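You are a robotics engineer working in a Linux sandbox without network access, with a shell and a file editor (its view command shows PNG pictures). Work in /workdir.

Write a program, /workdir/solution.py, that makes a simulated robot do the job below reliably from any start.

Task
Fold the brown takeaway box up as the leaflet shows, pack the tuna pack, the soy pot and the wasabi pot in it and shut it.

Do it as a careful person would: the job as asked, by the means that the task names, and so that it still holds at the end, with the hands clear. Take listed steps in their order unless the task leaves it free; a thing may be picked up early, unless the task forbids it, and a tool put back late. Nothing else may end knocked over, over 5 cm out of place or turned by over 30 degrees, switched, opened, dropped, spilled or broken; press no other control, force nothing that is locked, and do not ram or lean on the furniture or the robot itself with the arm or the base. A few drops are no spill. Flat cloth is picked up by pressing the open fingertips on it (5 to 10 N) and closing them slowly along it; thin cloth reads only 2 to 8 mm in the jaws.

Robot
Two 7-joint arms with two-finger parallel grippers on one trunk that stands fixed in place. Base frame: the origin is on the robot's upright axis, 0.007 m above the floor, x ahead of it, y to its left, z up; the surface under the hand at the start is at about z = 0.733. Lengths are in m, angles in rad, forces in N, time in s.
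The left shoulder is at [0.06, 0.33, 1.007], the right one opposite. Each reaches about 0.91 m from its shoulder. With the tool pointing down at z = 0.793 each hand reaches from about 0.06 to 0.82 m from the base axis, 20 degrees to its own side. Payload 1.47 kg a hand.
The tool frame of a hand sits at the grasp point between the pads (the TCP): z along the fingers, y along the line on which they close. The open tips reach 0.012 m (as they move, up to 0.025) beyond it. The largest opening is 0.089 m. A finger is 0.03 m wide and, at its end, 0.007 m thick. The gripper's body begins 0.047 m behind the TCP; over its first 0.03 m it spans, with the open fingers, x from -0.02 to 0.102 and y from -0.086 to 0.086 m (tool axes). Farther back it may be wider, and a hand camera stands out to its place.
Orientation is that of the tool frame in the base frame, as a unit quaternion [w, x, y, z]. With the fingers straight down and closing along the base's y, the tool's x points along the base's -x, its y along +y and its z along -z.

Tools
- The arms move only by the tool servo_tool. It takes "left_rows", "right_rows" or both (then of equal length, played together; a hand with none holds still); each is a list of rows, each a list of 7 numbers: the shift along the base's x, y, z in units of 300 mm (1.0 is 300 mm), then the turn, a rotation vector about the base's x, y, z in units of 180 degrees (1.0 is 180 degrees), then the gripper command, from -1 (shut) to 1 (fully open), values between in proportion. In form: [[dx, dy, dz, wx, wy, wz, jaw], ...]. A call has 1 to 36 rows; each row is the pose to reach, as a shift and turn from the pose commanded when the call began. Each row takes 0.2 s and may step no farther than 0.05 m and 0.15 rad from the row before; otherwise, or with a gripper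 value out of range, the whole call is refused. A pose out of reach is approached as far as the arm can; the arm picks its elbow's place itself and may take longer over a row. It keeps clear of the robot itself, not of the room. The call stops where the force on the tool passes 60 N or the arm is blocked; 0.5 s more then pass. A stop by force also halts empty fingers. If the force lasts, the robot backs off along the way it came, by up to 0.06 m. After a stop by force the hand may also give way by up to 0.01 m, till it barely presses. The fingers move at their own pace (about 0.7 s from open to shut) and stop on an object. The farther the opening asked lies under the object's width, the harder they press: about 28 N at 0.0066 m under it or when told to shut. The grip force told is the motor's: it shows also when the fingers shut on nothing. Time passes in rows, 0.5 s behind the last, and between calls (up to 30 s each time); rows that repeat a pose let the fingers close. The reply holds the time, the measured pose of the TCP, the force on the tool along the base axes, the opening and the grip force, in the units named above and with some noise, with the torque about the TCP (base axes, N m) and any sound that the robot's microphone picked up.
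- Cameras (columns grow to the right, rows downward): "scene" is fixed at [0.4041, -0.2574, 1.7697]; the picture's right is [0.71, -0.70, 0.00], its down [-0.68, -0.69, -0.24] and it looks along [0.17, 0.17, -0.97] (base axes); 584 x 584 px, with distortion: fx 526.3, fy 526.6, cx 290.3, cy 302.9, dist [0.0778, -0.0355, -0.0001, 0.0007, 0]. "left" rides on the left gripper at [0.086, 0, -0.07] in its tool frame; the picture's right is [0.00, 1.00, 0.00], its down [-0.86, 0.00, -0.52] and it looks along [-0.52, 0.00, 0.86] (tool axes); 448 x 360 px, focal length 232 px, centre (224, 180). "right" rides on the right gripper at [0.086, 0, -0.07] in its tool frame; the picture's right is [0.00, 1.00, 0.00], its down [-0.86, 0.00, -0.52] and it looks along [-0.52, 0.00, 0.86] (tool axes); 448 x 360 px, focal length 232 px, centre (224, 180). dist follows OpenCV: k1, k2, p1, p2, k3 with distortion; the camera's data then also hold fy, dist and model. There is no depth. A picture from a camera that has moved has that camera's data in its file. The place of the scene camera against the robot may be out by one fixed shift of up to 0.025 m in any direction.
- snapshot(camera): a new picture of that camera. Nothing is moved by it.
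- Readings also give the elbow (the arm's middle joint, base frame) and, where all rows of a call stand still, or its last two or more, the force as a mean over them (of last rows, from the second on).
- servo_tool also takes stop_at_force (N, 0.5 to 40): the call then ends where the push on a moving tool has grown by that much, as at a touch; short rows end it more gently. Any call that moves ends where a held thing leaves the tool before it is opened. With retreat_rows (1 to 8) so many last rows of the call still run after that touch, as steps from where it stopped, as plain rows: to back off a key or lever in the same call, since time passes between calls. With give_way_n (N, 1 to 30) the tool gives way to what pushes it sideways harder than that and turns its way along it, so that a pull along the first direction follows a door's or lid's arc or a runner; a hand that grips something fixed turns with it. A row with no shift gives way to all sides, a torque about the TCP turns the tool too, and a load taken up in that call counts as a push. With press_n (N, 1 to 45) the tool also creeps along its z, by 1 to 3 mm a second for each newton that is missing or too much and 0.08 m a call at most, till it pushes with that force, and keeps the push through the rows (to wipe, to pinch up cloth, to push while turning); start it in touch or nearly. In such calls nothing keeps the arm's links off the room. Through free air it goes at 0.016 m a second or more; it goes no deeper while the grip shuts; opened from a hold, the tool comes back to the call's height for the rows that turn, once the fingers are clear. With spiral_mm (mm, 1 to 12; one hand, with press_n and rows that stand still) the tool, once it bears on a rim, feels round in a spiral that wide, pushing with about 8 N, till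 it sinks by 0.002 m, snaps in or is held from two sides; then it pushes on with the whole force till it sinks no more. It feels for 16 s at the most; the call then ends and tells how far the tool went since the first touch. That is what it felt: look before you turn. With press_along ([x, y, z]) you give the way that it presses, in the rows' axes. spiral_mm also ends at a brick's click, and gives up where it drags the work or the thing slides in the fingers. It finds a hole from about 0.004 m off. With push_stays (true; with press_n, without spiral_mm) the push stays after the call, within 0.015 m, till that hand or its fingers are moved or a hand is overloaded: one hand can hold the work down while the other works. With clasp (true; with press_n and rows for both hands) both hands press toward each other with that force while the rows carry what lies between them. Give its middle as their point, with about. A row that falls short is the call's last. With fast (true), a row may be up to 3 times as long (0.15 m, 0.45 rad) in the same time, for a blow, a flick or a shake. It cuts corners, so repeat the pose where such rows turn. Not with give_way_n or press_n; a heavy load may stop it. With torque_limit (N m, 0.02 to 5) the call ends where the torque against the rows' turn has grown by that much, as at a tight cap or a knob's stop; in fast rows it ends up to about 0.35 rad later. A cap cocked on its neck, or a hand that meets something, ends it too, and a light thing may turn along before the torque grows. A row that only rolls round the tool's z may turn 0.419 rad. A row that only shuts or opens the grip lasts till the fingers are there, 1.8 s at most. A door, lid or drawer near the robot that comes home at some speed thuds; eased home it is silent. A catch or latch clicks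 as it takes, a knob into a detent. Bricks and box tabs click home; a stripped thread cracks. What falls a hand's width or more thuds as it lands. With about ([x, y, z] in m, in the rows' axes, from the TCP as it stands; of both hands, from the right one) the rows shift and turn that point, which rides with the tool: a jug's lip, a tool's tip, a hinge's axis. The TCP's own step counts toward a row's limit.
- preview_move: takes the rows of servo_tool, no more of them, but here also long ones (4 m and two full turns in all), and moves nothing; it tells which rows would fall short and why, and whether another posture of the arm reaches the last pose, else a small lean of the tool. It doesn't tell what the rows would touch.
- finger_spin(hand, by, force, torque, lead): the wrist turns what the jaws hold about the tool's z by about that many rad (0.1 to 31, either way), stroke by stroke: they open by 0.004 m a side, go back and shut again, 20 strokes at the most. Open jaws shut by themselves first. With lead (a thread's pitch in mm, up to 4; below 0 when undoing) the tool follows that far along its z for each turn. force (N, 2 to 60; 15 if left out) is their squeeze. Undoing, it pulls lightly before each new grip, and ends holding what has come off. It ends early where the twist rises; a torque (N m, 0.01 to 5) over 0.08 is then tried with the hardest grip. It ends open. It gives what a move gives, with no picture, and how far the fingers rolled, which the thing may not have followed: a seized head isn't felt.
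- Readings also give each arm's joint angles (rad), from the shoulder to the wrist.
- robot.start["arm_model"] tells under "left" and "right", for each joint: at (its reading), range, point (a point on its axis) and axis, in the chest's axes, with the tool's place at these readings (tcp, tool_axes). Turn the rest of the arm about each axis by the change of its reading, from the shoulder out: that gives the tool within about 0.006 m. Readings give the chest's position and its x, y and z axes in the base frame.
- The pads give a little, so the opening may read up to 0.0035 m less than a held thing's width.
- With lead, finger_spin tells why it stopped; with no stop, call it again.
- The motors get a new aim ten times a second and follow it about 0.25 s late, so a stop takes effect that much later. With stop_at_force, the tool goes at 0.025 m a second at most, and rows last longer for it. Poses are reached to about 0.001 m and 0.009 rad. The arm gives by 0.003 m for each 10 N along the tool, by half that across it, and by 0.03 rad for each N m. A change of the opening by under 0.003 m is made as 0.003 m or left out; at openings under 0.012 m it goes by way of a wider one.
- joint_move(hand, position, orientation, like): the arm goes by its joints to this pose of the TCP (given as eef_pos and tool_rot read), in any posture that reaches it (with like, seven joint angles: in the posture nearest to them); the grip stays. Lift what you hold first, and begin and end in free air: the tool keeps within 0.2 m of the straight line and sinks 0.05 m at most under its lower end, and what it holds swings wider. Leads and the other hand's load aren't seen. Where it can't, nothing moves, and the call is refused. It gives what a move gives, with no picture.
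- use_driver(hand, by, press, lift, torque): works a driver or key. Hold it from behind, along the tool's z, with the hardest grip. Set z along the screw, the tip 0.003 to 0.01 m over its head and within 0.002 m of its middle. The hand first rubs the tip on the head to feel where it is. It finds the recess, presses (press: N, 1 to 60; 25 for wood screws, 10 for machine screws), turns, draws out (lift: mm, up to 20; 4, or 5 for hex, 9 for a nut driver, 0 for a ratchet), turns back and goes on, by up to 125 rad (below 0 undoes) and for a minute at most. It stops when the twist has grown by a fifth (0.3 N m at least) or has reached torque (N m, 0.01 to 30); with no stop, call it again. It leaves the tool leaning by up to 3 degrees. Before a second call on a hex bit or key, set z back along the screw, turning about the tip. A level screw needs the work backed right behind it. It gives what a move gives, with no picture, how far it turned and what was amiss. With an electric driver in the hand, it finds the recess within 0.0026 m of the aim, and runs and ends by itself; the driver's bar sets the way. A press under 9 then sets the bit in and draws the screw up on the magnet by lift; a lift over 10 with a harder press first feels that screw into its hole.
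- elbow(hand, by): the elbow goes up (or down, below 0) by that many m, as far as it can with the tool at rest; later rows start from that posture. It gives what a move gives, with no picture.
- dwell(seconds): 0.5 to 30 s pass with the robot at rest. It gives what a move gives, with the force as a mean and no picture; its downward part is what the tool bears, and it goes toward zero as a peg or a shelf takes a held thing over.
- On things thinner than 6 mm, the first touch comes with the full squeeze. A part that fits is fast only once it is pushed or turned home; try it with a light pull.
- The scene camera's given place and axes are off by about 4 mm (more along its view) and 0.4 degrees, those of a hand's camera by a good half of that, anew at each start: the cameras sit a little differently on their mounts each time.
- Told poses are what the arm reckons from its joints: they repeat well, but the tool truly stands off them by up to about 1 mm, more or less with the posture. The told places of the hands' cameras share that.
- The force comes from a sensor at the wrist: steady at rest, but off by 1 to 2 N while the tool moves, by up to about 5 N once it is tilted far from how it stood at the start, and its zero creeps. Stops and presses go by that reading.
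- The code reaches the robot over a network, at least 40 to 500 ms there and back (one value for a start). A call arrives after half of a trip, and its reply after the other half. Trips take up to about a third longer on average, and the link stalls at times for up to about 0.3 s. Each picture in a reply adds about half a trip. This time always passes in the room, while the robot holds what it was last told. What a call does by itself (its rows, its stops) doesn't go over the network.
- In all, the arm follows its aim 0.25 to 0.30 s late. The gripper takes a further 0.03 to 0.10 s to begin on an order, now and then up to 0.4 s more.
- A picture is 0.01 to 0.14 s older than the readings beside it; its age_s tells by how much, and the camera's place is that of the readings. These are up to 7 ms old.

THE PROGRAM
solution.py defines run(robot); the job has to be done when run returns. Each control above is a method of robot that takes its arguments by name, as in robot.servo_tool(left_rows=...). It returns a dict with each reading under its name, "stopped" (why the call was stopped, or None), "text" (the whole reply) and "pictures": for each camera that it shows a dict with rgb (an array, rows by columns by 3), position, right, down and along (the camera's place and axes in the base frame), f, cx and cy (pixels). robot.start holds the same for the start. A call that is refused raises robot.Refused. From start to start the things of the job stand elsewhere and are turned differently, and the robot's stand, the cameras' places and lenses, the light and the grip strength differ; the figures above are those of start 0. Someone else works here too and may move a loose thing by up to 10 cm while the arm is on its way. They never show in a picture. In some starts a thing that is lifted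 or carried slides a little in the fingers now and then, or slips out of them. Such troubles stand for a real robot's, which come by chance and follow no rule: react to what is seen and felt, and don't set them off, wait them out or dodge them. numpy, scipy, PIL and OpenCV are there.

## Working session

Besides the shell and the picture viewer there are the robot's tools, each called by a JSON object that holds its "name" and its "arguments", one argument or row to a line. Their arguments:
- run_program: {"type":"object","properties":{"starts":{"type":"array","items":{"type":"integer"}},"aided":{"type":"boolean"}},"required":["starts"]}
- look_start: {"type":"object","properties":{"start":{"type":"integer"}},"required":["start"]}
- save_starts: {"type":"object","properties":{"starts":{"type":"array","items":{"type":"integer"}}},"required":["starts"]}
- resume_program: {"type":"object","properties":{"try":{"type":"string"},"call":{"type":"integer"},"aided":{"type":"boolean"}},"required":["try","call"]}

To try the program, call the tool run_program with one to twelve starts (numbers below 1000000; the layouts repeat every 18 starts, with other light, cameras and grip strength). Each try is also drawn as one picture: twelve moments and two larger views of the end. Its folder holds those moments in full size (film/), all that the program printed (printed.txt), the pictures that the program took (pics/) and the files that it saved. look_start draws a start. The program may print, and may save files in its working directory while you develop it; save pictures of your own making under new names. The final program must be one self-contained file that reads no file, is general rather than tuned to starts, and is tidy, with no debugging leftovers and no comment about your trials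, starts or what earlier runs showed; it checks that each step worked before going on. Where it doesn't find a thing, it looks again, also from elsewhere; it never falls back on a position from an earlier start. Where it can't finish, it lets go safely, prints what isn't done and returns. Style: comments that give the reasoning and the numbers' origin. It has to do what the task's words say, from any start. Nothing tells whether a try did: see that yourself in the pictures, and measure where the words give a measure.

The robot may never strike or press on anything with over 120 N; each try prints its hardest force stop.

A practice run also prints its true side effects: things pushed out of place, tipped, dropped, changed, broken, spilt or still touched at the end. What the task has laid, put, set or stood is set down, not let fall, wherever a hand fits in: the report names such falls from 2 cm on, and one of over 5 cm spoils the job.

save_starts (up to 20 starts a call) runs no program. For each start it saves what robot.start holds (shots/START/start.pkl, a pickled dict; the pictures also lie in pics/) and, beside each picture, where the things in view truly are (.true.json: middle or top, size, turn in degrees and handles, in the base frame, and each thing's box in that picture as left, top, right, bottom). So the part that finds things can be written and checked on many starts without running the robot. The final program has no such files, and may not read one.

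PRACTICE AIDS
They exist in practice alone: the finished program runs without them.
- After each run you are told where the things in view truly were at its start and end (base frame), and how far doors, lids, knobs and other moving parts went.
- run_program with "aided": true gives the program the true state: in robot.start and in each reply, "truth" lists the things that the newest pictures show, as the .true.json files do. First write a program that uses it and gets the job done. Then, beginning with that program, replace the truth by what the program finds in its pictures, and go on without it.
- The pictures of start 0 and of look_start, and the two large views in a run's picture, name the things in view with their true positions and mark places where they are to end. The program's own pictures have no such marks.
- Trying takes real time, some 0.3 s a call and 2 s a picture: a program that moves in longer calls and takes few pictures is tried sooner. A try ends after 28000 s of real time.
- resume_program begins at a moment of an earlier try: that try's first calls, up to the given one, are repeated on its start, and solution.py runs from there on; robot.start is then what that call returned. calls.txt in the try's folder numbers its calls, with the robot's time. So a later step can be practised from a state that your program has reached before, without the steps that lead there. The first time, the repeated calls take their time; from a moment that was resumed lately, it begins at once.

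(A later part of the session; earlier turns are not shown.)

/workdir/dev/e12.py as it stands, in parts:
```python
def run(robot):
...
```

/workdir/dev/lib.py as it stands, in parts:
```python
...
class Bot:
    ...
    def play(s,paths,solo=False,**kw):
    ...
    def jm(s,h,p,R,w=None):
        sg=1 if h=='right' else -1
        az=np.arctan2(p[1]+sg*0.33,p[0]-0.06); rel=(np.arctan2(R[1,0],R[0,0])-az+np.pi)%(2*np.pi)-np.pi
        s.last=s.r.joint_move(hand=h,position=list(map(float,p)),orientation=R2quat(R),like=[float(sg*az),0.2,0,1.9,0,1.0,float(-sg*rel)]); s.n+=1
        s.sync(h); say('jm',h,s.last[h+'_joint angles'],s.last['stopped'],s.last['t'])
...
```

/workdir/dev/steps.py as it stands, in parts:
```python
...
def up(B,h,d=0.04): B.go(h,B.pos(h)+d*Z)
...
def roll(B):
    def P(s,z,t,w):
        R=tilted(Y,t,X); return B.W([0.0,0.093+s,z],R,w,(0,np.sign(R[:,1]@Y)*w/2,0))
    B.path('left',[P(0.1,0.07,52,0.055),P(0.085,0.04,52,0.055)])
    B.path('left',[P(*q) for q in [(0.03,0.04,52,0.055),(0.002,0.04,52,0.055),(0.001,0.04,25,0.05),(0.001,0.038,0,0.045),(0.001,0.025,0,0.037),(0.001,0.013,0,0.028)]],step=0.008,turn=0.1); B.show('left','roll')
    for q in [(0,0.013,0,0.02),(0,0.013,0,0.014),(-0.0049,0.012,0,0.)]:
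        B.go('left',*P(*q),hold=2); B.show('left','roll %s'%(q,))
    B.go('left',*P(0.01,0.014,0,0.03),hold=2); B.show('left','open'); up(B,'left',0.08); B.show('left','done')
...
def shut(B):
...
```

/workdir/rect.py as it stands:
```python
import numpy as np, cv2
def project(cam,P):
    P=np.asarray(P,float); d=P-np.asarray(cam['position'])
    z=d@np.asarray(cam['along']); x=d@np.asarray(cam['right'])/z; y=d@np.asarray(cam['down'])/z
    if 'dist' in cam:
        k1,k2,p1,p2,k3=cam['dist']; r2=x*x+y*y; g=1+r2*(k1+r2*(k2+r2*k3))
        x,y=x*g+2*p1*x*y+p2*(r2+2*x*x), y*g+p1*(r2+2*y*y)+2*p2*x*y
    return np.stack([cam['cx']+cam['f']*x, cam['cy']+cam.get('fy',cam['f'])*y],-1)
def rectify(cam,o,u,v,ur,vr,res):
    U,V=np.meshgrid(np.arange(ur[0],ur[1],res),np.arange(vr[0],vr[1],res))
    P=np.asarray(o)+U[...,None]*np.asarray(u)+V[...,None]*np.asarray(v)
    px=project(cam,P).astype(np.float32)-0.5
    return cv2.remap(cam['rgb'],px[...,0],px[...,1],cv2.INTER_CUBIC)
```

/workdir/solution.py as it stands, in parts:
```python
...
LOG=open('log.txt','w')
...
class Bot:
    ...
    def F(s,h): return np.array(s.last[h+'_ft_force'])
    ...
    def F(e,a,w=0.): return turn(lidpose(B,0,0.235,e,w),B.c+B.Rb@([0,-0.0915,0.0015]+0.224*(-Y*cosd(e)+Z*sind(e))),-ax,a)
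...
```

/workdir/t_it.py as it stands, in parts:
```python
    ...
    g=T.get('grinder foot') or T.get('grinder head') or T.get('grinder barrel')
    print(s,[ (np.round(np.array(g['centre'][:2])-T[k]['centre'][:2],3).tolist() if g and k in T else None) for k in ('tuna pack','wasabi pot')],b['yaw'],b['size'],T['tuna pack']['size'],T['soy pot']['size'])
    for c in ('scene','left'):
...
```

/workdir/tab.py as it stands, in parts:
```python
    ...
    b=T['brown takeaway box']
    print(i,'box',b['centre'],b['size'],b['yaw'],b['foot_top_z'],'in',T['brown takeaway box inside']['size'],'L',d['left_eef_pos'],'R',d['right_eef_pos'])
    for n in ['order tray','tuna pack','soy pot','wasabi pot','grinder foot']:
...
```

```bash
mkdir -p /workdir/src && cd /workdir/src && cat > a_geom.py <<'E'
"""Fold the takeaway box, pack the tuna pack, the soy pot and the wasabi pot, and shut it.

The card springs back: a crease keeps about 0.6 of the angle it was bent to. Panels that have
to stand by themselves are therefore bent far past the upright, one hand holding the work while
the other folds. One lid wing is left springy on purpose: its friction keeps the lid shut.

Lengths are in m, angles in degrees. The box's own axes have their origin on the table under the
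middle of its floor, with x to its far side, y to its front wall and z up.
"""
import re
from typing import NamedTuple

import cv2
import numpy as np
from scipy.optimize import least_squares
from scipy.spatial.transform import Rotation

X, Y, Z = np.eye(3)
HANDS = ("left", "right")


class Trouble(Exception):
    """A step did not come out as it should."""


# ---------------------------------------------------------------------------------- geometry

def sind(angle):
    return np.sin(np.radians(angle))


def cosd(angle):
    return np.cos(np.radians(angle))


def unit(v):
    return np.asarray(v, float) / np.linalg.norm(v, axis=-1, keepdims=True)


def dot(a, b):
    return np.sum(a * b, axis=-1)


def wrap(angle, period=360):
    return (angle + period / 2) % period - period / 2


def rot(axis, angle):
    return cv2.Rodrigues(unit(axis) * np.radians(angle))[0]


def frame(fingers, camera):
    """Tool axes with the fingers pointing one way and the hand's camera to one side."""
    z = unit(fingers)
    x = unit(camera - z * (camera @ z))
    return np.column_stack([x, np.cross(z, x), z])


def leaning(toward, angle, camera):
    """Tool axes with the fingers down and the wrist leaning over toward a side."""
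    return frame(-Z * cosd(angle) - unit(toward) * sind(angle), camera)


def tip_length(opening):
    """How far the fingertips reach past the TCP: they swing on links 55 mm long."""
    return np.sqrt(0.055 ** 2 - (opening / 2 - 0.009) ** 2) - 0.0295


class Pose(NamedTuple):
    """Place of the TCP, tool axes and opening of one hand."""
    p: np.ndarray
    R: np.ndarray
    w: float

    def shifted(self, by):
        return self._replace(p=self.p + by)

    def opened(self, w):
        return self._replace(w=w)

    def swung(self, pivot, axis, angle):
        turn = rot(axis, angle)
        return Pose(pivot + turn @ (self.p - pivot), turn @ self.R, self.w)

    def tips(self):
        return self.p + self.R[:, 2] * tip_length(self.w)


def tips_at(point, R, w=0.0, spot=(0, 0)):
    """The pose that brings a spot of the fingertips (tool x, y from their middle) to a point."""
    return Pose(point - R @ [*spot, tip_length(w)], R, w)


# ----------------------------------------------------------------------------------- the box

# The cut of the blank, measured on pictures of it; its scale is fitted anew in each run.
CARD = 0.003
SIDE_X, END_Y, EAR_Y = 0.0865, 0.0915, 0.088      # creases round the floor, and of the ears
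WALL, LID, WING_X, TUCK = 0.0512, 0.1728, 0.082, 0.042   # TUCK: depth of the wings and the flap
NEAR, FAR = -1, 1
SIDE_NAME = {NEAR: "near", FAR: "far"}


class Panel(NamedTuple):
    parent: str
    outward: np.ndarray     # across its crease, in the flat blank
    crease: float           # how far out that crease lies
    outline: np.ndarray     # convex, counter-clockwise


def cut_blank():
    def panel(parent, outward, crease, corners):
        hull = cv2.convexHull(np.float32(corners))[:, 0]
        return Panel(parent, outward, crease, np.column_stack([hull, np.full(len(hull), CARD / 2)]))

    def strip(parent, way, y0, y1, half0, half1):
        corners = [(s * half, way * y) for s in (-1, 1) for half, y in ((half0, y0), (half1, y1))]
        return panel(parent, way * Y, y0, corners)

    top, end = END_Y + WALL, END_Y + WALL + LID
    panels = {"floor": strip("", 1, -END_Y, END_Y, SIDE_X, SIDE_X),
              "front": strip("floor", 1, END_Y, top, SIDE_X, SIDE_X),
              "top": strip("front", 1, top, 0.1494, 0.084, 0.084),
              "inner": strip("top", 1, 0.1494, 0.198, 0.084, 0.0815),
              "back": strip("floor", -1, END_Y, top, SIDE_X, SIDE_X),
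              "lid": strip("back", -1, top, end, WING_X, WING_X),
              "flap": strip("lid", -1, end, end + TUCK, 0.077, 0.066)}
    ear = np.array([(0.089, EAR_Y), (0.089, 0.1465), (0.124, 0.1465), (0.135, 0.126), (0.135, EAR_Y)])
    wing = np.array([(WING_X, 0.149), (0.092, 0.153), (0.102, 0.162), (0.113, 0.175),
                     (0.124, 0.194), (0.124, 0.295), (WING_X, 0.309)])
    for s, name in SIDE_NAME.items():
        corners = [(s * x, y) for x in (SIDE_X, SIDE_X + WALL) for y in (-EAR_Y, EAR_Y)]
        panels[name + " side"] = panel("floor", s * X, SIDE_X, corners)
        panels[name + " front ear"] = panel(name + " side", Y, EAR_Y, ear * (s, 1))
        panels[name + " back ear"] = panel(name + " side", -Y, EAR_Y, ear * (s, -1))
        panels[name + " wing"] = panel("lid", s * X, WING_X, wing * (s, -1))
    return panels


def sample_edges(panels, gap=0.005):
    """Points along all edges of all panels: the panel's number, the place, the edge's direction."""
    numbers, places, directions = [], [], []
    for number, panel in enumerate(panels.values()):
        for a, b in zip(panel.outline, np.roll(panel.outline, -1, axis=0)):
            count = int(np.linalg.norm(b - a) / gap)
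            for t in (np.arange(count) + 0.5) / count:
                numbers.append(number)
                places.append(a + (b - a) * t)
                directions.append(unit(b - a))
    return np.array(numbers), np.array(places), np.array(directions)


PANELS = cut_blank()
EDGE_PANEL, EDGE_PLACE, EDGE_DIRECTION = sample_edges(PANELS)


class Box(dict):
    """What is known of the box: x, y, yaw, the table's z, its scale and the angle of each crease."""

    def axes(self):
        return rot(Z, self["yaw"])

    def point(self, p):
        return [self["x"], self["y"], self["z"]] + self["scale"] * np.asarray(p, float) @ self.axes().T

    def local(self, p):
        return (p - self.point([0, 0, 0])) @ self.axes() / self["scale"]

    def placements(self):
        """For each panel the matrix and shift that take it from the flat blank to the base frame."""
        placed = {"floor": (self["scale"] * self.axes(), self.point([0, 0, 0]))}
        for name, panel in PANELS.items():
            if panel.parent:
                M, shift = placed[panel.parent]
                fold = rot(np.cross(panel.outward, Z), self[name])
                crease = panel.outward * panel.crease + Z * CARD / 2
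                placed[name] = (M @ fold, shift + M @ (crease - fold @ crease))
        return placed

    def edges(self):
        """The edge samples in the base frame: places, directions and their panels' normals."""
        M, shift = (np.array(part)[EDGE_PANEL] for part in zip(*self.placements().values()))
        return (np.einsum("nij,nj->ni", M, EDGE_PLACE) + shift,
                np.einsum("nij,nj->ni", M, EDGE_DIRECTION), M[:, :, 2])

    def covers(self, eye, points):
        """Whether the lines of sight from the eye through the points meet card."""
        met = np.zeros(len(points), bool)
        for name, (M, shift) in self.placements().items():
            back = np.linalg.inv(M)
            origin, rays = back @ (eye - shift), (points - eye) @ back.T
            reach = (CARD / 2 - origin[2]) / (rays[:, 2] + 1e-12)
            outline = PANELS[name].outline
            inward = np.cross(Z, np.roll(outline, -1, axis=0) - outline)
            depth = (origin + reach[:, None] * rays) @ inward.T - dot(outline, inward)
            met |= (reach > 0) & (depth >= 0).all(axis=1)
        return met

E
cat > b_vision.py <<'E'

# ------------------------------------------------------------------------------------ vision

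class View:
    """A picture with its camera. `mounts` holds each camera's error: a shift and a small turn."""

    def __init__(self, camera, picture, mounts):
        self.camera, self.picture, self.mounts = camera, picture, mounts
        self.axes = np.array([picture[key] for key in ("right", "down", "along")])
        self.rgb = cv2.GaussianBlur(picture["rgb"].astype(np.float32), (0, 0), 0.7) + 5
        # Card has about 0.45 more of this than the grey table, in any light and any shade.
        self.warmth = np.log(self.rgb[..., 0] / self.rgb[..., 2])
        self.light = np.log(self.rgb.mean(axis=2))

    def eye(self):
        return self.picture["position"] + self.mounts[self.camera][:3] @ self.axes

    def seen(self, points):
        """Points in the camera's own axes."""
        d = (points - self.eye()) @ self.axes.T
        return d + np.cross(d, self.mounts[self.camera][3:])

    def pixel_size(self, points):
        return np.abs(self.seen(points)[..., 2]) / self.picture["f"]

    def sample(self, layer, points):
        """A layer of the picture at a 2-D array of points; NaN for those out of sight."""
        c, d = self.picture, self.seen(points)
        depth = np.maximum(d[..., 2], 1e-4)
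        x, y = np.clip(d[..., 0] / depth, -1.2, 1.2), np.clip(d[..., 1] / depth, -1.2, 1.2)
        k1, k2, p1, p2, k3 = c.get("dist", np.zeros(5))
        r2 = x * x + y * y
        radial = 1 + r2 * (k1 + r2 * (k2 + r2 * k3))
        u = c["cx"] + c["f"] * (x * radial + 2 * p1 * x * y + p2 * (r2 + 2 * x * x))
        v = c["cy"] + c.get("fy", c["f"]) * (y * radial + p1 * (r2 + 2 * y * y) + 2 * p2 * x * y)
        return cv2.remap(layer, np.float32(u - 0.5), np.float32(v - 0.5), cv2.INTER_LINEAR,
                         borderValue=(np.nan,) * 3)


def level_grid(middle, half, cell):
    """A square grid of points round a middle, rows along x and columns along y."""
    steps = np.arange(-round(half / cell), round(half / cell) + 1) * cell
    return middle + steps[:, None, None] * X + steps[None, :, None] * Y


def outline_in(view, box):
    """The edge samples that bound the box in this view: their numbers, places, directions, the
    way out of the card across the line of sight, and how far the card's thickness shows that way."""
    places, directions, normals = box.edges()
    eye = view.eye()
    out = unit(np.cross(directions, places - eye))
    margin = np.maximum(0.004, 3 * view.pixel_size(places))[:, None]
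    ahead, behind = (box.covers(eye, places + way * margin * out) for way in (1, -1))
    out[ahead] *= -1
    keep = (ahead != behind) & ~box.covers(eye, places + 0.0003 * out)
    keep &= np.isfinite(view.sample(view.light, places[None])[0])
    return (np.flatnonzero(keep), places[keep], directions[keep], out[keep],
            CARD / 2 * np.abs(dot(normals, out))[keep])


def search_box(box, views, reach, turn):
    """Moves the box to the place within this reach and turn where its outline best parts warm
    from grey; good to about one cell."""
    cell = 0.005
    middle, steps = box.point([0, 0, CARD]), round(reach / cell)
    turns = np.arange(-turn, turn + 1, 2.0)
    score = np.zeros((len(turns), 2 * steps + 1, 2 * steps + 1), np.float32)
    for view in views:
        _, places, _, out, _ = outline_in(view, box)
        eye, pair = view.eye(), []
        for way in (-1, 1):     # a point just inside and one just outside, cast on the table
            rays = (places + way * 1.3 * cell * out - eye)[::2]
            pair.append(eye + rays * (middle[2] - eye[2]) / np.minimum(rays[:, 2:], -1e-6) - middle)
        pairs = np.stack(pair, axis=1)
        pairs = pairs[np.linalg.norm(pairs, axis=2).max(axis=1) < 0.44]
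        warmth = view.sample(view.warmth, level_grid(middle, 0.45 + steps * cell, cell))
        windows = np.lib.stride_tricks.sliding_window_view(warmth, score.shape[1:])
        for k, angle in enumerate(turns):
            for inside, outside in np.rint((pairs @ rot(Z, angle).T + 0.45) / cell).astype(int):
                step = windows[inside[0], inside[1]] - windows[outside[0], outside[1]]
                score[k] += np.fmin(np.fmax(step, 0.05), 0.3)
    moves = np.stack(np.meshgrid(turns, *[np.arange(-steps, steps + 1) * cell] * 2, indexing="ij"), -1)
    score -= np.abs(moves) @ [0.05, 20, 20]     # of equally good places, take the nearest
    for key, change in zip(("yaw", "x", "y"), moves.reshape(-1, 3)[score.argmax()]):
        box[key] += change


def match_edges(view, box, reach):
    """Seeks the card's edge near each sample of the outline. Gives the samples' numbers, the
    planes of sight on which they were found (camera axes), the thickness shown and the accuracy."""
    numbers, places, directions, out, thickness = outline_in(view, box)
    if not len(numbers):
        return numbers, places, thickness, thickness
    pixel = view.pixel_size(places)[:, None]
    offsets = np.linspace(-1, 1, 41) * np.maximum(reach, 2.5 * pixel)
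    line = places[:, None] + (thickness[:, None] + offsets)[..., None] * out[:, None]

    def beside(layer, by):
        points = line + by[..., None] * out[:, None]
        return np.mean([view.sample(layer, points + t * directions[:, None])
                        for t in (-0.0017, 0, 0.0017)], axis=0)

    gap = np.maximum(1.5 * pixel, reach / 8)
    step = np.nan_to_num(beside(view.warmth, -gap) - beside(view.warmth, gap))
    # Where it is much darker outside, that is a black finger in front of the card.
    step[beside(view.light, 2 * gap + 0.002) < beside(view.light, -2 * gap) - 0.8] = 0
    best = step.argmax(axis=1)
    height = step.max(axis=1)
    close = np.abs(offsets - offsets[np.arange(len(best)), best][:, None]) < 1.5 * gap
    weight = np.maximum(step - 0.7 * height[:, None], 0) * close + 1e-9
    found = (line * weight[..., None]).sum(axis=1) / weight.sum(axis=1)[:, None]
    planes = unit(np.cross(view.seen(found), view.seen(found + 0.01 * directions)))
    planes *= np.sign(dot(planes, view.seen(found + 0.01 * out)))[:, None]
    good = (height > 0.14) & (best > 1) & (best < 39)
    return numbers[good], planes[good], thickness[good], np.hypot(0.0006, 0.4 * pixel[good, 0])


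# How far the cameras may sit from their told places (m) and axes (rad), by the robot's data sheet.
MOUNT_PLAY = {"scene": [0.015] * 3 + [0.007] * 3, **dict.fromkeys(HANDS, [0.0025] * 3 + [0.004] * 3)}


def fit_box(box, views, play, calibrate=False):
    """Fits the entries named in `play` (with how far each may be out), and on request the
    cameras' mounts, to the card's edges. Gives how uncertain each entry still is."""
    mounts = views[0].mounts
    cameras = list(mounts) if calibrate else []
    start = np.concatenate([[box[key] for key in play]] + [mounts[camera] for camera in cameras])
    spread = np.concatenate([list(play.values())] + [MOUNT_PLAY[camera] for camera in cameras])

    def errors(change, matches):
        values = start + change * spread
        box.update(zip(play, values))
        mounts.update(zip(cameras, values[len(play):].reshape(-1, 6)))
        places = box.edges()[0]
        misfit = np.concatenate([(dot(view.seen(places[numbers]), planes) + thickness) / accuracy
                                 for view, (numbers, planes, thickness, accuracy) in zip(views, matches)])
        # Cauchy's loss, so that the edges of an arm in the way count for little.
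        return np.concatenate([np.sign(misfit) * np.sqrt(2 * np.log1p(misfit ** 2 / 2)), 2 * change])

    change = np.zeros(len(start))
    for reach in (0.012, 0.007, 0.004, 0.003):
        matches = [match_edges(view, box, reach) for view in views]
        result = least_squares(errors, change, args=(matches,), x_scale="jac", ftol=1e-4, max_nfev=20)
        change = result.x
        errors(change, matches)
    dev.fit(views, matches, result)  #DEV
    return dict(zip(play, 2 * spread * np.sqrt(np.diag(np.linalg.inv(result.jac.T @ result.jac)))))


def table_front(views, z):
    """The table's front edge as (x at y = 0, slope): the longest straight step from the dark
    floor to the lighter top."""
    cell, middle = 0.004, np.array([0.35, -0.1, z])
    grid = level_grid(middle, 0.45, cell)
    steps = np.zeros(grid.shape[:2], np.float32)
    for view in views:
        blue = np.log(view.sample(view.rgb, grid)[..., 2])
        warmth = view.sample(view.warmth, grid)
        grey = np.abs(warmth - grey_warmth(view)) < 0.17
        steps[3:-3] += np.nan_to_num(np.clip(blue[6:] - blue[:-6], 0, 0.7)) * grey[6:]
    ys, columns = grid[0, :, 1], np.arange(grid.shape[1])
    lines = [(x, slope) for x in np.arange(0.12, 0.56, cell) for slope in np.arange(-0.4, 0.4, 0.01)]
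    return max(lines, key=lambda line: steps[
        np.rint((line[0] + line[1] * ys - grid[0, 0, 0]) / cell).astype(int), columns].sum())


def grey_warmth(view):
    """The warmth of grey things in this picture: they are the coolest of what is not dark."""
    return np.percentile(view.warmth[view.light > np.median(view.light) - 0.3], 15)


TUNA, SOY, WASABI = GOODS = ("tuna pack", "soy pot", "wasabi pot")


class Thing(NamedTuple):
    middle: np.ndarray
    along: np.ndarray       # the direction of its length
    length: float
    width: float


def find_goods(view, middle, half, grey):
    """The goods seen in a level square at their half height: a red block, a black and a green
    disc. `grey` is the table's colour in this camera."""
    cell = 0.001
    grid = level_grid(middle, half, cell)
    r, g, b = np.moveaxis(view.sample(view.rgb, grid) / grey, -1, 0)
    masks = {TUNA: (r > 1.55 * g) & (b > 0.72 * g),
             WASABI: (g > 1.15 * r) & (g > 1.7 * b),
             SOY: (g < 0.5) & (r < 1.5 * g) & (g < 1.5 * b)}
    unseen = cv2.dilate(np.uint8(np.isnan(g)), np.ones((5, 5))) > 0
    found = {}
    for name, mask in masks.items():
        mask = cv2.morphologyEx(np.uint8(mask), cv2.MORPH_CLOSE, disc(7))
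        mask = cv2.morphologyEx(mask, cv2.MORPH_OPEN, disc(7))
        blobs = [cv2.convexHull(c) for c in cv2.findContours(mask, cv2.RETR_EXTERNAL, cv2.CHAIN_APPROX_NONE)[0]
                 if cv2.contourArea(c) > 250 and not unseen[c[:, 0, 1], c[:, 0, 0]].any()]
        # A label may part a thing in two.
        blobs += [cv2.convexHull(np.vstack([a, c])) for i, a in enumerate(blobs) for c in blobs[:i]]
        best = 1.0
        for blob in blobs:
            corners = cv2.boxPoints(cv2.minAreaRect(blob))[:, ::-1] * cell
            short, long = sorted(np.diff(corners[:3], axis=0), key=np.linalg.norm)
            length, width = np.linalg.norm(long), np.linalg.norm(short)
            shape = np.array([length, width, cv2.contourArea(blob) * cell ** 2 / (length * width)])
            usual = (0.102, 0.051, 0.95) if name == TUNA else (0.048, 0.046, 0.8)
            misfit = np.abs((shape - usual) / (0.018, 0.014, 0.1)).max()
            if misfit < best:
                best = misfit
                found[name] = Thing(grid[0, 0] + [*corners.mean(axis=0), 0], unit([*long, 0]), length, width)
    return found


def disc(size):
    return cv2.getStructuringElement(cv2.MORPH_ELLIPSE, (size, size))

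E
cd .. && cat > t_v1.py <<'E'
import pickle,json,time,sys
exec(open('src/a_geom.py').read()+open('src/b_vision.py').read())
np.set_printoptions(precision=1,suppress=True,linewidth=200)
class dev:
    def fit(views,matches,result): dev.s=[len(m[0]) for m in matches],round(float(np.median(np.abs(result.fun))),2)
for s in range(18):
    S=pickle.load(open(f'shots/{s}/start.pkl','rb')); T={}
    for c in ('scene','left','right'):
        for t in json.load(open(f'shots/{s}/pics/000_{c}.true.json'))['things']: T[t['name']]=t
    b=T['brown takeaway box']
    mounts={c:np.zeros(6) for c in MOUNT_PLAY}; V={c:View(c,p,mounts) for c,p in S['pictures'].items()}
    box=Box(dict.fromkeys(PANELS,0.),x=0.55,y=-0.1,z=0.74,yaw=0,scale=1.)
    t=time.time(); search_box(box,[V['right'],V['left']],0.3,180); t1=time.time()
    e=lambda:np.array([(box['x']-b['centre'][0])*1e3,(box['y']-b['centre'][1])*1e3,(box['z']-b['foot_top_z'][0])*1e3,wrap(box['yaw']-b['yaw']+180)])
    e0=e(); u=fit_box(box,[V['right'],V['left']],dict(x=.02,y=.02,yaw=5,z=.02))
    print(s,e0,e(),dev.s,np.array([u['x']*1e3,u['y']*1e3,u['yaw']]),'%.1f %.1f'%(t1-t,time.time()-t1),np.round(table_front([V['scene']],box['z']),3).tolist())
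E
python3 t_v1.py
```

```text
0 [-6.  1.  7.  1.] [-2.3 -1.4 -0.2  0.1] ([301, 119], 0.67) [0.3 0.3 0.1] 1.2 0.2 [0.356, -0.11]
1 [ 2.  0. -4.  1.] [ 1.8 -0.   0.3 -0.1] ([284, 95], 0.62) [0.2 0.2 0.1] 0.9 0.2 [0.208, -0.03]
2 [ 5. -2. -3.  0.] [ 1.1  0.1 -0.  -0.3] ([247, 100], 0.74) [0.3 0.2 0.1] 1.1 0.2 [0.32, 0.06]
3 [-9.  3.  9.  0.] [-1.   1.1 -0.7  0.2] ([304, 154], 0.78) [0.3 0.3 0.1] 1.1 0.2 [0.304, -0.09]
4 [4. 3. 1. 1.] [1.8 1.3 2.5 0.3] ([241, 130], 0.56) [0.3 0.2 0.1] 1.2 0.2 [0.268, 0.17]
5 [  7.  -1. -10.   0.] [ 1.5 -0.6 -2.7  0.5] ([295, 155], 0.82) [0.2 0.2 0.1] 1.1 0.2 [0.352, -0.08]
6 [-2.  6.  8.  0.] [0.6 0.2 1.7 0.2] ([255, 40], 0.58) [0.2 0.3 0.1] 1.1 0.2 [0.308, 0.05]
7 [1. 0. 4. 0.] [ 1.9 -1.4  1.   0.3] ([316, 113], 0.74) [0.3 0.3 0.1] 1.1 0.2 [0.3, -0.02]
8 [12. -4. -9.  1.] [ 4.  -1.2  2.2  0.3] ([301, 172], 0.98) [0.3 0.3 0.1] 1.2 0.2 [0.436, 0.14]
9 [ 7. -4. -8. -1.] [ 0.4 -1.   1.2 -0.1] ([241, 131], 0.75) [0.3 0.3 0.1] 1.1 0.2 [0.324, 0.02]
10 [ 3.  1. -4.  0.] [ 4.2 -0.5 -1.  -0. ] ([318, 48], 0.58) [0.2 0.2 0.1] 1.1 0.2 [0.264, -0.07]
11 [-6.  5.  7. -1.] [ 0.4 -0.4 -2.7 -0.3] ([236, 0], 0.48) [0.3 0.3 0.1] 0.7 0.1 [0.412, 0.01]
12 [ 2.  1. -5.  0.] [ 1.  -0.3 -0.5 -0.1] ([302, 202], 0.76) [0.2 0.2 0. ] 1.1 0.2 [0.292, -0.14]
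13 [-1.  5.  1.  0.] [-0.1  1.5 -0.5  0.2] ([305, 123], 0.7) [0.3 0.3 0.1] 1.1 0.2 [0.392, 0.0]
14 [-1.  1. -3.  0.] [-2.3 -1.1 -1.8  0.2] ([250, 17], 0.49) [0.2 0.2 0.1] 1.0 0.2 [0.272, -0.09]
15 [0. 8. 5. 0.] [ 3.2  2.9 -0.7  0.3] ([185, 115], 1.04) [0.3 0.3 0.1] 0.8 0.2 [0.344, 0.16]
16 [-4. -1.  4.  0.] [ 0.9 -0.6 -4.7 -0.5] ([305, 96], 0.64) [0.2 0.2 0.1] 1.0 0.2 [0.288, -0.14]
17 [2. 4. 0. 1.] [0.1 1.3 6.7 0.1] ([311, 0], 0.4) [0.3 0.2 0.1] 0.7 0.1 [0.42, 0.25]
```

```bash
cd /workdir && cat > t_f.py <<'E'
import pickle,numpy as np,cv2,json
from rect import *
S=pickle.load(open('shots/12/start.pkl','rb')); cam=S['pictures']['right']; p=np.array(S['right_eef_pos'])
ims=[]
for x in (0.014,):
    im=rectify(cam,p+[-x,0,0],[0,1,0],[0,0,-1],(0.0,0.1),(-0.06,0.03),0.0002); im=np.uint8(255*(im/255.)**0.5).copy()
    for k in range(0,500,50): cv2.line(im,(k,0),(k,8),(255,255,0)); cv2.putText(im,str(k//5),(k,20),0,0.4,(255,255,0))
    for k in range(0,450,50): cv2.line(im,(0,k),(500,k),(255,255,0)); cv2.putText(im,str(k//5-60),(0,k+12),0,0.4,(255,255,0))
    ims.append(im)
a=cv2.imread('runs/041_start1/pics/293_left.png')[60:240,290:448,::-1]; a=np.uint8(255*(cv2.resize(a,None,fx=2.5,fy=2.5,interpolation=cv2.INTER_CUBIC)/255.)**0.6)
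cv2.imwrite('v/m.png',np.hstack([ims[0][:450],a])[...,::-1])
E
python3 t_f.py
```

```text
(no output)
```

View /workdir/v/m.png

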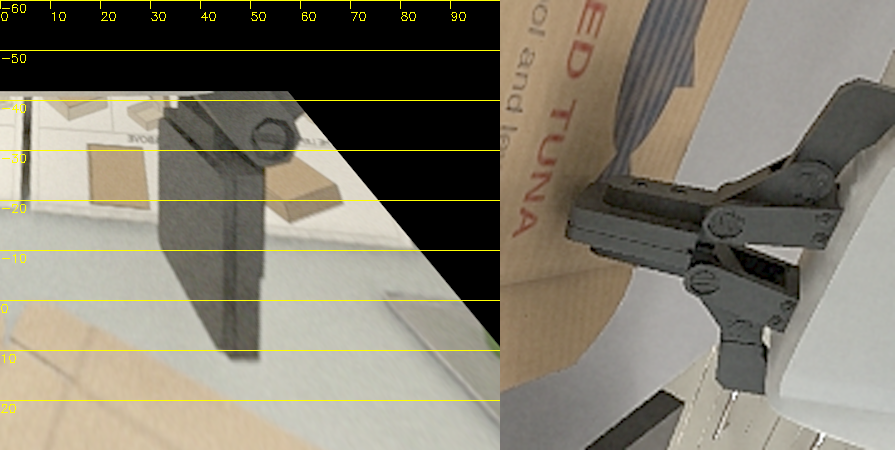

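```bash
cd /workdir/src && cat > c_arms.py <<'E'

# -------------------------------------------------------------------------------------- arms

FINGER_WIDE, FINGER_THICK = 0.015, 0.007    # half a finger's width; its thickness at the tip
STIFFNESS = 1700                            # N/m by which an arm gives way, at its stiffest
SHOULDER = {"left": np.array([0.06, 0.33]), "right": np.array([0.06, -0.33])}


def turn_between(a, b):
    return Rotation.from_matrix(b.R @ a.R.T).as_rotvec()


def between(a, b, t):
    turn = Rotation.from_rotvec(turn_between(a, b) * t).as_matrix()
    return Pose(a.p + (b.p - a.p) * t, turn @ a.R, a.w + (b.w - a.w) * t)


def straight_rows(start, end, step, turn):
    """Rows that take both hands from one pair of poses to the next in short enough steps."""
    count = max(max(np.linalg.norm(end[h].p - start[h].p) / step,
                    np.linalg.norm(turn_between(start[h], end[h])) / turn) for h in HANDS)
    count = max(1, int(np.ceil(count)))
    return [{h: between(start[h], end[h], (i + 1) / count) for h in HANDS} for i in range(count)]


class Arms:
    """Moves the hands through poses, and keeps track of where they are aimed and what they feel."""

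    def __init__(self, robot):
        self.robot, self.reply = robot, robot.start
        self.aim = {hand: self.measured(hand) for hand in HANDS}
        self.zero = {hand: np.zeros(3) for hand in HANDS}
        self.clicks = 0

    def measured(self, hand):
        w, x, y, z = self.reply[hand + "_tool_rot"]
        return Pose(np.array(self.reply[hand + "_eef_pos"]), Rotation.from_quat([x, y, z, w]).as_matrix(),
                    self.reply[hand + "_opening"])

    def force(self, hand):
        return np.array(self.reply[hand + "_ft_force"]) - self.zero[hand]

    def tare(self, hand):
        """The force reading drifts with the hand's tilt, so it is zeroed in free air before use."""
        self.zero[hand] = np.array(self.reply[hand + "_ft_force"])

    def relaxed(self, hand):
        """Where the hand truly is, without the push that its aim adds."""
        return self.measured(hand).opened(self.aim[hand].w)

    def move(self, ways, step=0.04, turn=0.13, rest=0.0, touch=None):
        """Takes each hand in `ways` through its poses, leg by leg together, and rests there for
        some seconds. A hand without poses keeps its aim, and so its push. With `touch` (N) the
        move ends at a touch, and tells whether there was one."""
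        ways = {h: [way] if isinstance(way, Pose) else list(way) for h, way in {**self.aim, **ways}.items()}
        rows = [self.aim]
        for leg in range(max(map(len, ways.values()))):
            end = {hand: way[min(leg, len(way) - 1)] for hand, way in ways.items()}
            rows += straight_rows(rows[-1], end, step, turn)
        rows = rows[1:] + rows[-1:] * round(rest / 0.2)
        while rows:
            rows = straight_rows(self.aim, rows[0], 0.049, 0.149) + rows[1:]
            done, stopped = self.play(rows[:36], touch)
            if "as much as was asked" in stopped:
                return True
            if stopped and "held thing" not in stopped:     # the steps check their grips themselves
                raise Trouble(stopped)
            rows = rows[done - bool(stopped):]
        return False

    def play(self, rows, touch):
        """One call of the servo tool; gives how many rows ran and why it stopped."""
        arguments = {"stop_at_force": touch} if touch else {}
        for hand, aim in self.aim.items():
            arguments[hand + "_rows"] = [
                np.r_[(row[hand].p - aim.p) / 0.3, turn_between(aim, row[hand]) / np.pi,
                      np.clip(row[hand].w / 0.0445 - 1, -1, 1)].tolist() for row in rows]
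        self.reply = self.robot.servo_tool(**arguments)
        text, stopped = self.reply["text"], self.reply["stopped"] or ""
        self.clicks += sum(line.count("click") for line in text.splitlines() if line.startswith("heard"))
        stopped = stopped or "".join(re.findall(r".*out of reach.*", text))
        row = re.search(r"row (\d+)", stopped)
        done = int(row.group(1)) if row else len(rows)
        moved = [hand for hand in HANDS if np.abs(arguments[hand + "_rows"])[:, :6].max() > 1e-6]
        self.aim = dict(rows[done - 1])
        if stopped:
            for hand in HANDS if "measured one" in stopped else moved:
                self.aim[hand] = self.relaxed(hand)
        return done, stopped

    def go(self, hand, way, **how):
        return self.move({hand: way}, **how)

    def rise(self, hand, by, **how):
        self.go(hand, self.relaxed(hand).shifted(by * Z), **how)

    def grip(self, hand, w):
        """Sets the opening, and gives the one that the fingers reach."""
        self.go(hand, self.aim[hand].opened(w), rest=0.8)
        return self.measured(hand).w

    def push(self, forces):
        """Aims hands that are in touch so much deeper that they push with these forces."""
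        for _ in range(2):
            self.move({hand: self.aim[hand].shifted((wanted + self.force(hand)) / STIFFNESS)
                       for hand, wanted in forces.items()}, step=0.005, rest=0.4)

    def touch_down(self, hand, pose, above=0.015):
        """Lowers the hand onto what should be at this pose; gives how much higher it was met."""
        self.go(hand, pose.shifted(above * Z), rest=0.4)
        self.tare(hand)
        if not self.go(hand, pose.shifted(-max(0.01, 0.8 * above) * Z), step=0.0015, touch=2):
            raise Trouble(f"the {hand} hand met nothing where it was to touch down")
        return self.measured(hand).p[2] - pose.p[2]

    def press(self, hand, pose, force=20, above=0.015):
        self.touch_down(hand, pose, above)
        self.push({hand: -force * Z})

    def unwind(self, hand, pose):
        """Goes to a pose in the plain posture, elbow up and no twist in the arm, from which all
        the later moves stay inside the joints' ranges."""
        side = 1 if hand == "right" else -1
        dx, dy = pose.p[:2] - SHOULDER[hand]
        heading = np.arctan2(dy, dx)
        roll = wrap(np.arctan2(pose.R[1, 0], pose.R[0, 0]) - heading, 2 * np.pi)
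        self.reply = self.robot.joint_move(
            hand=hand, position=pose.p.tolist(),
            orientation=np.roll(Rotation.from_matrix(pose.R).as_quat(), 1).tolist(),
            like=np.array([side * heading, 0.2, 0, 1.9, 0, 1.0, -side * roll]).tolist())
        self.aim[hand] = self.relaxed(hand)
        if self.reply["stopped"]:
            raise Trouble(self.reply["stopped"])

E
cat > d_job.py <<'E'

# --------------------------------------------------------------------------------------- job

TABLE_GUESS = 0.74          # the table's height as told, till it has been touched
CAMERA_ON_HAND = np.array([0.086, 0, -0.07])
TRAY_FLOOR, GOODS_HEIGHT = 0.004, 0.02

# How the hands stand at the box. The left one works from the front and the right one from the
# lid's end, leaning apart so that both fit over it.
LEFT_HOLDING = leaning(Y, 45, -Y)
LEFT_FOLDING = leaning(Y, 22, X)
LEFT_UPRIGHT = leaning(Y, 0, X)
RIGHT_HOLDING = leaning(-Y, 20, -Y)
RIGHT_FOLDING = leaning(-Y, 10, -Y)
RIGHT_UPRIGHT = leaning(-Y, 0, -Y)


def looking_down(eye, heading):
    """The pose that puts a hand's camera at a point, on the given side of the hand; the lean
    takes up most of the camera's slant."""
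    camera = rot(Z, heading) @ X
    R = leaning(-camera, 20, camera)
    return Pose(eye - R @ CAMERA_ON_HAND, R, 0.0)


class Job:
    def __init__(self, robot):
        self.robot, self.arms = robot, Arms(robot)
        self.mounts = {camera: np.zeros(6) for camera in MOUNT_PLAY}
        self.box = Box(dict.fromkeys(PANELS, 0.0), x=0.55, y=-0.1, z=TABLE_GUESS, yaw=0.0, scale=1.0)
        self.creases = {}       # crease: the angle it should rest at, and how far that may be out
        self.grey = {}          # camera: the table's colour in it

    def at(self, point, R, w=0.0, spot=(0, 0)):
        """A pose of the fingertips, given in the box's axes."""
        return tips_at(self.box.point(point), self.box.axes() @ R, w, spot)

    def way(self, direction):
        return self.box.axes() @ direction

    # ---------------------------------------------------------------------------- looking

    def look(self, cameras=("left", "right", "scene")):
        return [View(camera, self.robot.snapshot(camera=camera)["pictures"][camera], self.mounts)
                for camera in cameras]

    def expect(self, angle, play, *creases):
        self.creases.update(dict.fromkeys(creases, (angle, play)))

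    def locate(self):
        """Finds the box anew near where it was."""
        views = self.look()
        self.box.update({name: angle for name, (angle, _) in self.creases.items()})
        dev.keep(self, views)  #DEV
        play = {"x": 0.02, "y": 0.02, "yaw": 5, **{name: p for name, (_, p) in self.creases.items()}}
        search_box(self.box, views, 0.04, 10)
        doubt = fit_box(self.box, views, play)
        dev.located(self, doubt)  #DEV

    def survey(self):
        """Finds the blank, the goods and the table's edge, and from them the place to work at."""
        poses = {"left": looking_down([0.58, 0.17, TABLE_GUESS + 0.43], 0),
                 "right": looking_down([0.56, -0.3, TABLE_GUESS + 0.43], 0)}
        for hand in HANDS:
            self.arms.unwind(hand, poses[hand])
        self.arms.move(poses, rest=0.6)
        views = self.look()
        search_box(self.box, views[:2], 0.3, 180)
        fit_box(self.box, views[:2], {"x": 0.02, "y": 0.02, "z": 0.02, "yaw": 5})
        self.box["yaw"] = wrap(self.box["yaw"])
        dev.located(self, None)  #DEV
        for view in views:
            _, places, _, out, _ = outline_in(view, self.box)
            self.grey[view.camera] = np.nanmedian(view.sample(view.rgb, (places + 0.02 * out)[None])[0], axis=0)
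        self.front = table_front(views, self.box["z"])
        level = self.box["z"] + TRAY_FLOOR + GOODS_HEIGHT / 2
        self.goods = find_goods(views[0], np.array([0.55, 0.15, level]), 0.3, self.grey["left"])
        dev.goods(self.goods)  #DEV
        # The goods lie in a row on a tray that reaches about 0.085 m to either side of them and
        # 0.055 m beyond.
        ends = [self.goods[name].middle for name in (TUNA, WASABI)]
        row = unit(ends[1] - ends[0])
        self.tray_y = min(end[1] for end in ends) - 0.055 * abs(row[1]) - 0.085 * abs(row[0])
        dev.say("front", self.front, "tray", self.tray_y)  #DEV

    def work_place(self, y, behind_edge):
        edge = self.front[0] + self.front[1] * y
        return np.array([np.clip(0.46, edge + behind_edge, edge + 0.22), y, 0.0])

    def place_blank(self):
        """Draws the blank square to the robot and clear of the tray, where both arms reach it.
        The rubber fingertips grip the card better than the table does."""
        goal = self.work_place(min(-0.15, self.tray_y - 0.23), 0.135)
        for _ in range(3):
            start = np.array([self.box[key] for key in ("x", "y", "yaw")])
            grips = {"left": self.at([0, 0.115, CARD], leaning(Y - X, 22, X - Y)),
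                     "right": self.at([0, -0.19, CARD], leaning(-X, 0, X - Y))}
            self.arms.move({hand: grip.shifted(0.1 * Z) for hand, grip in grips.items()})
            heights = [self.arms.touch_down(hand, grip, 0.02) for hand, grip in grips.items()]
            dev.log("touch", "both", np.array(heights) + self.box["z"])  #DEV
            self.arms.push(dict.fromkeys(HANDS, -14 * Z))
            dev.log("pressed", "both", [self.arms.measured(h).tips()[2] - CARD for h in HANDS])  #DEV
            self.box["z"] += heights[1]
            ways = {hand: [] for hand in HANDS}
            for t in np.linspace(0, 1, 9)[1:]:
                x, y, yaw = start + (goal - start) * t
                # The front corners are drawn back from the tray first, and then kept off it.
                over = y + 0.2 * cosd(yaw) + 0.1 * abs(sind(yaw)) - (self.tray_y - 0.02)
                y -= max(over, 0) * min(1, 3 * t)
                for hand in HANDS:
                    turned = self.arms.aim[hand].swung(self.box.point([0, 0, 0]), Z, yaw - start[2])
                    ways[hand].append(turned.shifted([x - start[0], y - start[1], 0]))
            self.arms.move(ways, step=0.012, rest=0.4)
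            dev.log("dragged", "both")  #DEV
            self.arms.move({hand: self.arms.relaxed(hand).shifted(0.01 * Z) for hand in HANDS}, step=0.008)
            self.box.update(zip(("x", "y", "yaw"), goal))
            self.overlook(0.3, -45, 0)
            self.locate()
            dev.say("goal", goal)  #DEV
            if np.hypot(self.box["x"] - goal[0], self.box["y"] - goal[1]) < 0.012 and abs(self.box["yaw"]) < 3:
                return
        raise Trouble("the blank would not slide to the work place")

    def overlook(self, height, left_heading, right_heading):
        self.arms.move({"left": looking_down(self.box.point([0, 0.13, height]), left_heading),
                        "right": looking_down(self.box.point([0, -0.26, height]), right_heading)}, rest=0.6)

    def calibrate(self):
        """Seen from two heights and two sides, the flat blank shows how the cameras truly sit."""
        views = []
        for stand in ((0.3, -45, 0), (0.2, 10, 60), (0.2, -100, -90)):
            self.overlook(*stand)
            views += self.look()
        dev.keep(self, views)  #DEV
        seen = Box(self.box)
        search_box(seen, views[2::3], 0.04, 0)
        self.mounts["scene"][:3] = views[2].axes @ (self.box.point([0, 0, 0]) - seen.point([0, 0, 0]))
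        fit_box(self.box, views, {"x": 0.02, "y": 0.02, "z": 0.0005, "yaw": 5, "scale": 0.02}, calibrate=True)
        dev.located(self, None)  #DEV
        dev.say(self.box["scale"], {k: np.round(v * 1000, 1) for k, v in self.mounts.items()})  #DEV

E
cat > e_fold.py <<'E'
E
cat > f_run.py <<'E'

def run(robot):
    job = dev.begin(robot)  #DEV
    for name in STEPS:
        if dev.stage(job, name):  #DEV
            getattr(job, name)()
    dev.stage(job, 'end')  #DEV
STEPS = ['survey', 'place_blank', 'calibrate']
E
cat > z_dev.py <<'E'

import pickle, base64, traceback
np.set_printoptions(precision=4, suppress=True, linewidth=220)
class Spy:
    def __init__(s, r): s.r = r; s.start = r.start; s.Refused = r.Refused; dev.note(r.start)
    def __getattr__(s, k):
        f = getattr(s.r, k)
        def g(**a):
            dev.n += 1
            try: rep = f(**a)
            except s.Refused as e: dev.say('   REFUSED', k, str(e)[:300]); raise
            dev.note(rep)
            if k not in ('snapshot', 'preview_move'):
                odd = [l[:200] for l in rep['text'].split('\n') if not l.startswith(('t:', 'stops so far', 'left_', 'right_', 'chest', 'left joints allow', 'right joints allow')) and 'as much as was asked' not in l]
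                if odd: dev.say('   !', dev.n, odd)
                if any('out of reach' in l for l in odd): dev.say({h: rep[h + '_joint angles'] for h in HANDS})
                dev.trace.append((dev.n, {k: v for k, v in rep.items() if k.startswith(('left_', 'right_')) or k == 't'}, dev.ang()))
            return rep
        return g
SHORT = {'left side': 'far side', 'right side': 'near side', 'left front ear': 'far front ear', 'right front ear': 'near front ear', 'left back ear': 'far back ear', 'right back ear': 'near back ear', 'front wall': 'front', 'wall top': 'top', 'inner wall': 'inner', 'back wall': 'back', 'lid': 'lid', 'lid flap': 'flap', 'left lid wing': 'far wing', 'right lid wing': 'near wing'}
def abbr(k): return ''.join(w[0] for w in k.split()) if ' ' in k else k[:3]
class dev:
    n = 0; T = {}; LOG = open('log.txt', 'w'); trace = []; told = {}
    def say(*a): print(*a, file=dev.LOG, flush=True)
    def note(rep):
        for t in dev.T.values(): t['old'] = True
        for t in rep.get('truth', []):
            k = t['name'].replace('brown takeaway box ', ''); dev.T[SHORT.get(k, k)] = dict(t)
    def ang(): return {k: t['now'] for k, t in sorted(dev.T.items()) if 'now' in t}
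    def changes():
        out = []
        for k, v in dev.ang().items():
            if abs(v - dev.told.get(k, 0)) >= 1.5: out.append(f'{abbr(k)}={v:.0f}'); dev.told[k] = v
        return ' '.join(out)
    def off():
        b = dev.T.get('brown takeaway box'); B = dev.job.box
        if not b: return ''
        e = B.local(np.array(b['centre'])) * 1000
        return f"box{'~' if b.get('old') else ''}({e[0]:.1f},{e[1]:.1f},{e[2]-1.5:.1f},{wrap(b['yaw']-180-B['yaw']):.1f}" + (f",tilt {b['tilt']})" if b.get('tilt') else ')')
    def log(tag, hand=None, *more):
        A = dev.job.arms; s = ''
        for h in (HANDS if hand == 'both' else [hand] if hand else []):
            e = (A.measured(h).p - A.aim[h].p) * 1000; F = A.force(h)
            s += f" {h[0].upper()} e({e[0]:.0f},{e[1]:.0f},{e[2]:.0f}) F({F[0]:.1f},{F[1]:.1f},{F[2]:.1f}) w{A.measured(h).w*1000:.1f}"
        dev.say(f'{dev.n} {tag}{s}', dev.off(), dev.changes(), *more)
    def fit(views, matches, result):
        k = np.cumsum([0] + [len(m[0]) for m in matches])
        dev.q = ' '.join(f'{v.camera[0]}{(np.abs(result.fun[a:b]) < 1.5).sum()}/{b - a}' for v, a, b in zip(views, k, k[1:]))
    def keep(job, views):
        pickle.dump((dict(job.box), dict(job.creases), {k: v.copy() for k, v in job.mounts.items()}, [(v.camera, v.picture) for v in views], dev.T, job.grey), open(f'look{dev.n:03d}.pkl', 'wb'))
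    def located(job, doubt):
        B = job.box
        dev.say(f"{dev.n}  LOC ({B['x']:.3f},{B['y']:.3f},{B['yaw']:.1f})", dev.off(), dev.q, *([f"+-({doubt['x']*1000:.1f},{doubt['y']*1000:.1f},{doubt['yaw']:.2f})"] + [f"{abbr(k)}:{B[k]:.0f}/{dev.ang().get(k, -99):.0f}" for k in job.creases if k in doubt and doubt[k] < 1.5 and job.creases[k][1] > 3] if doubt else []))
    def goods(found):
        for k, g in found.items():
            t = dev.T.get(k)
            dev.say('   ', k, g.middle[:2], np.round([g.length * 1000, g.width * 1000], 1), *([np.round((g.middle - t['centre']) * 1000, 1), t['size'], round(wrap(np.degrees(np.arctan2(g.along[1], g.along[0])) - t['yaw'], 180), 1) if k == TUNA else ''] if t else []))
    def begin(robot):
        job = dev.job = Job(Spy(robot)); dev.on = STATE is None
        if STATE:
            dev.n, d, a, dev.T = pickle.loads(base64.b64decode(STATE))
            job.box = Box(d.pop('box')); job.goods = {k: Thing(*v) for k, v in d.pop('goods').items()}; job.__dict__.update(d)
            job.arms.aim = {h: Pose(*v) for h, v in a[0].items()}; job.arms.zero = a[1]
        return job
    def stage(job, name):
        if name == FIRST: dev.on = True
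        if not dev.on: return False
        d = {k: v for k, v in job.__dict__.items() if k not in ('robot', 'arms')}; d['box'] = dict(job.box); d['goods'] = {k: tuple(v) for k, v in d.get('goods', {}).items()}
        pickle.dump((dev.n, d, ({h: tuple(p) for h, p in job.arms.aim.items()}, job.arms.zero), dev.T), open(f'state_{name}.pkl', 'wb'))
        pickle.dump(dev.trace, open('trace.pkl', 'wb'))
        dev.say(f"== {name} call {dev.n} t {job.arms.reply['t']}", dev.off(), ' '.join(f'{abbr(k)}={v:.0f}' for k, v in dev.ang().items() if abs(v) > 1.5))
        if name == LAST: dev.on = False
        return dev.on
E
cd .. && cat > mk <<'E'
#!/usr/bin/env python3
"""mk [last] [try first]: dev build; mk final: clean build"""
import sys,glob,base64,pickle
a=sys.argv[1:]
src=''.join(open(f).read() for f in sorted(glob.glob('/workdir/src/[a-y]*.py')))
if a==['final']:
    src=''.join(l for l in src.splitlines(True) if not l.rstrip().endswith('#DEV'))
else:
    last=a[0] if a else None; st=first=None
    if len(a)>1:
        first=a[2]; d=glob.glob(f'/workdir/runs/{a[1]}*')[0]; b=open(f'{d}/state_{first}.pkl','rb').read(); st=base64.b64encode(b); print(d,'call',pickle.loads(b)[0])
    src+=open('/workdir/src/z_dev.py').read()+f'STATE={st!r}\nFIRST={first!r}\nLAST={last!r}\n'
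compile(src,'solution.py','exec'); open('/workdir/solution.py','w').write(src)
E
chmod +x mk && ./mk
```

```text
(no output)
```

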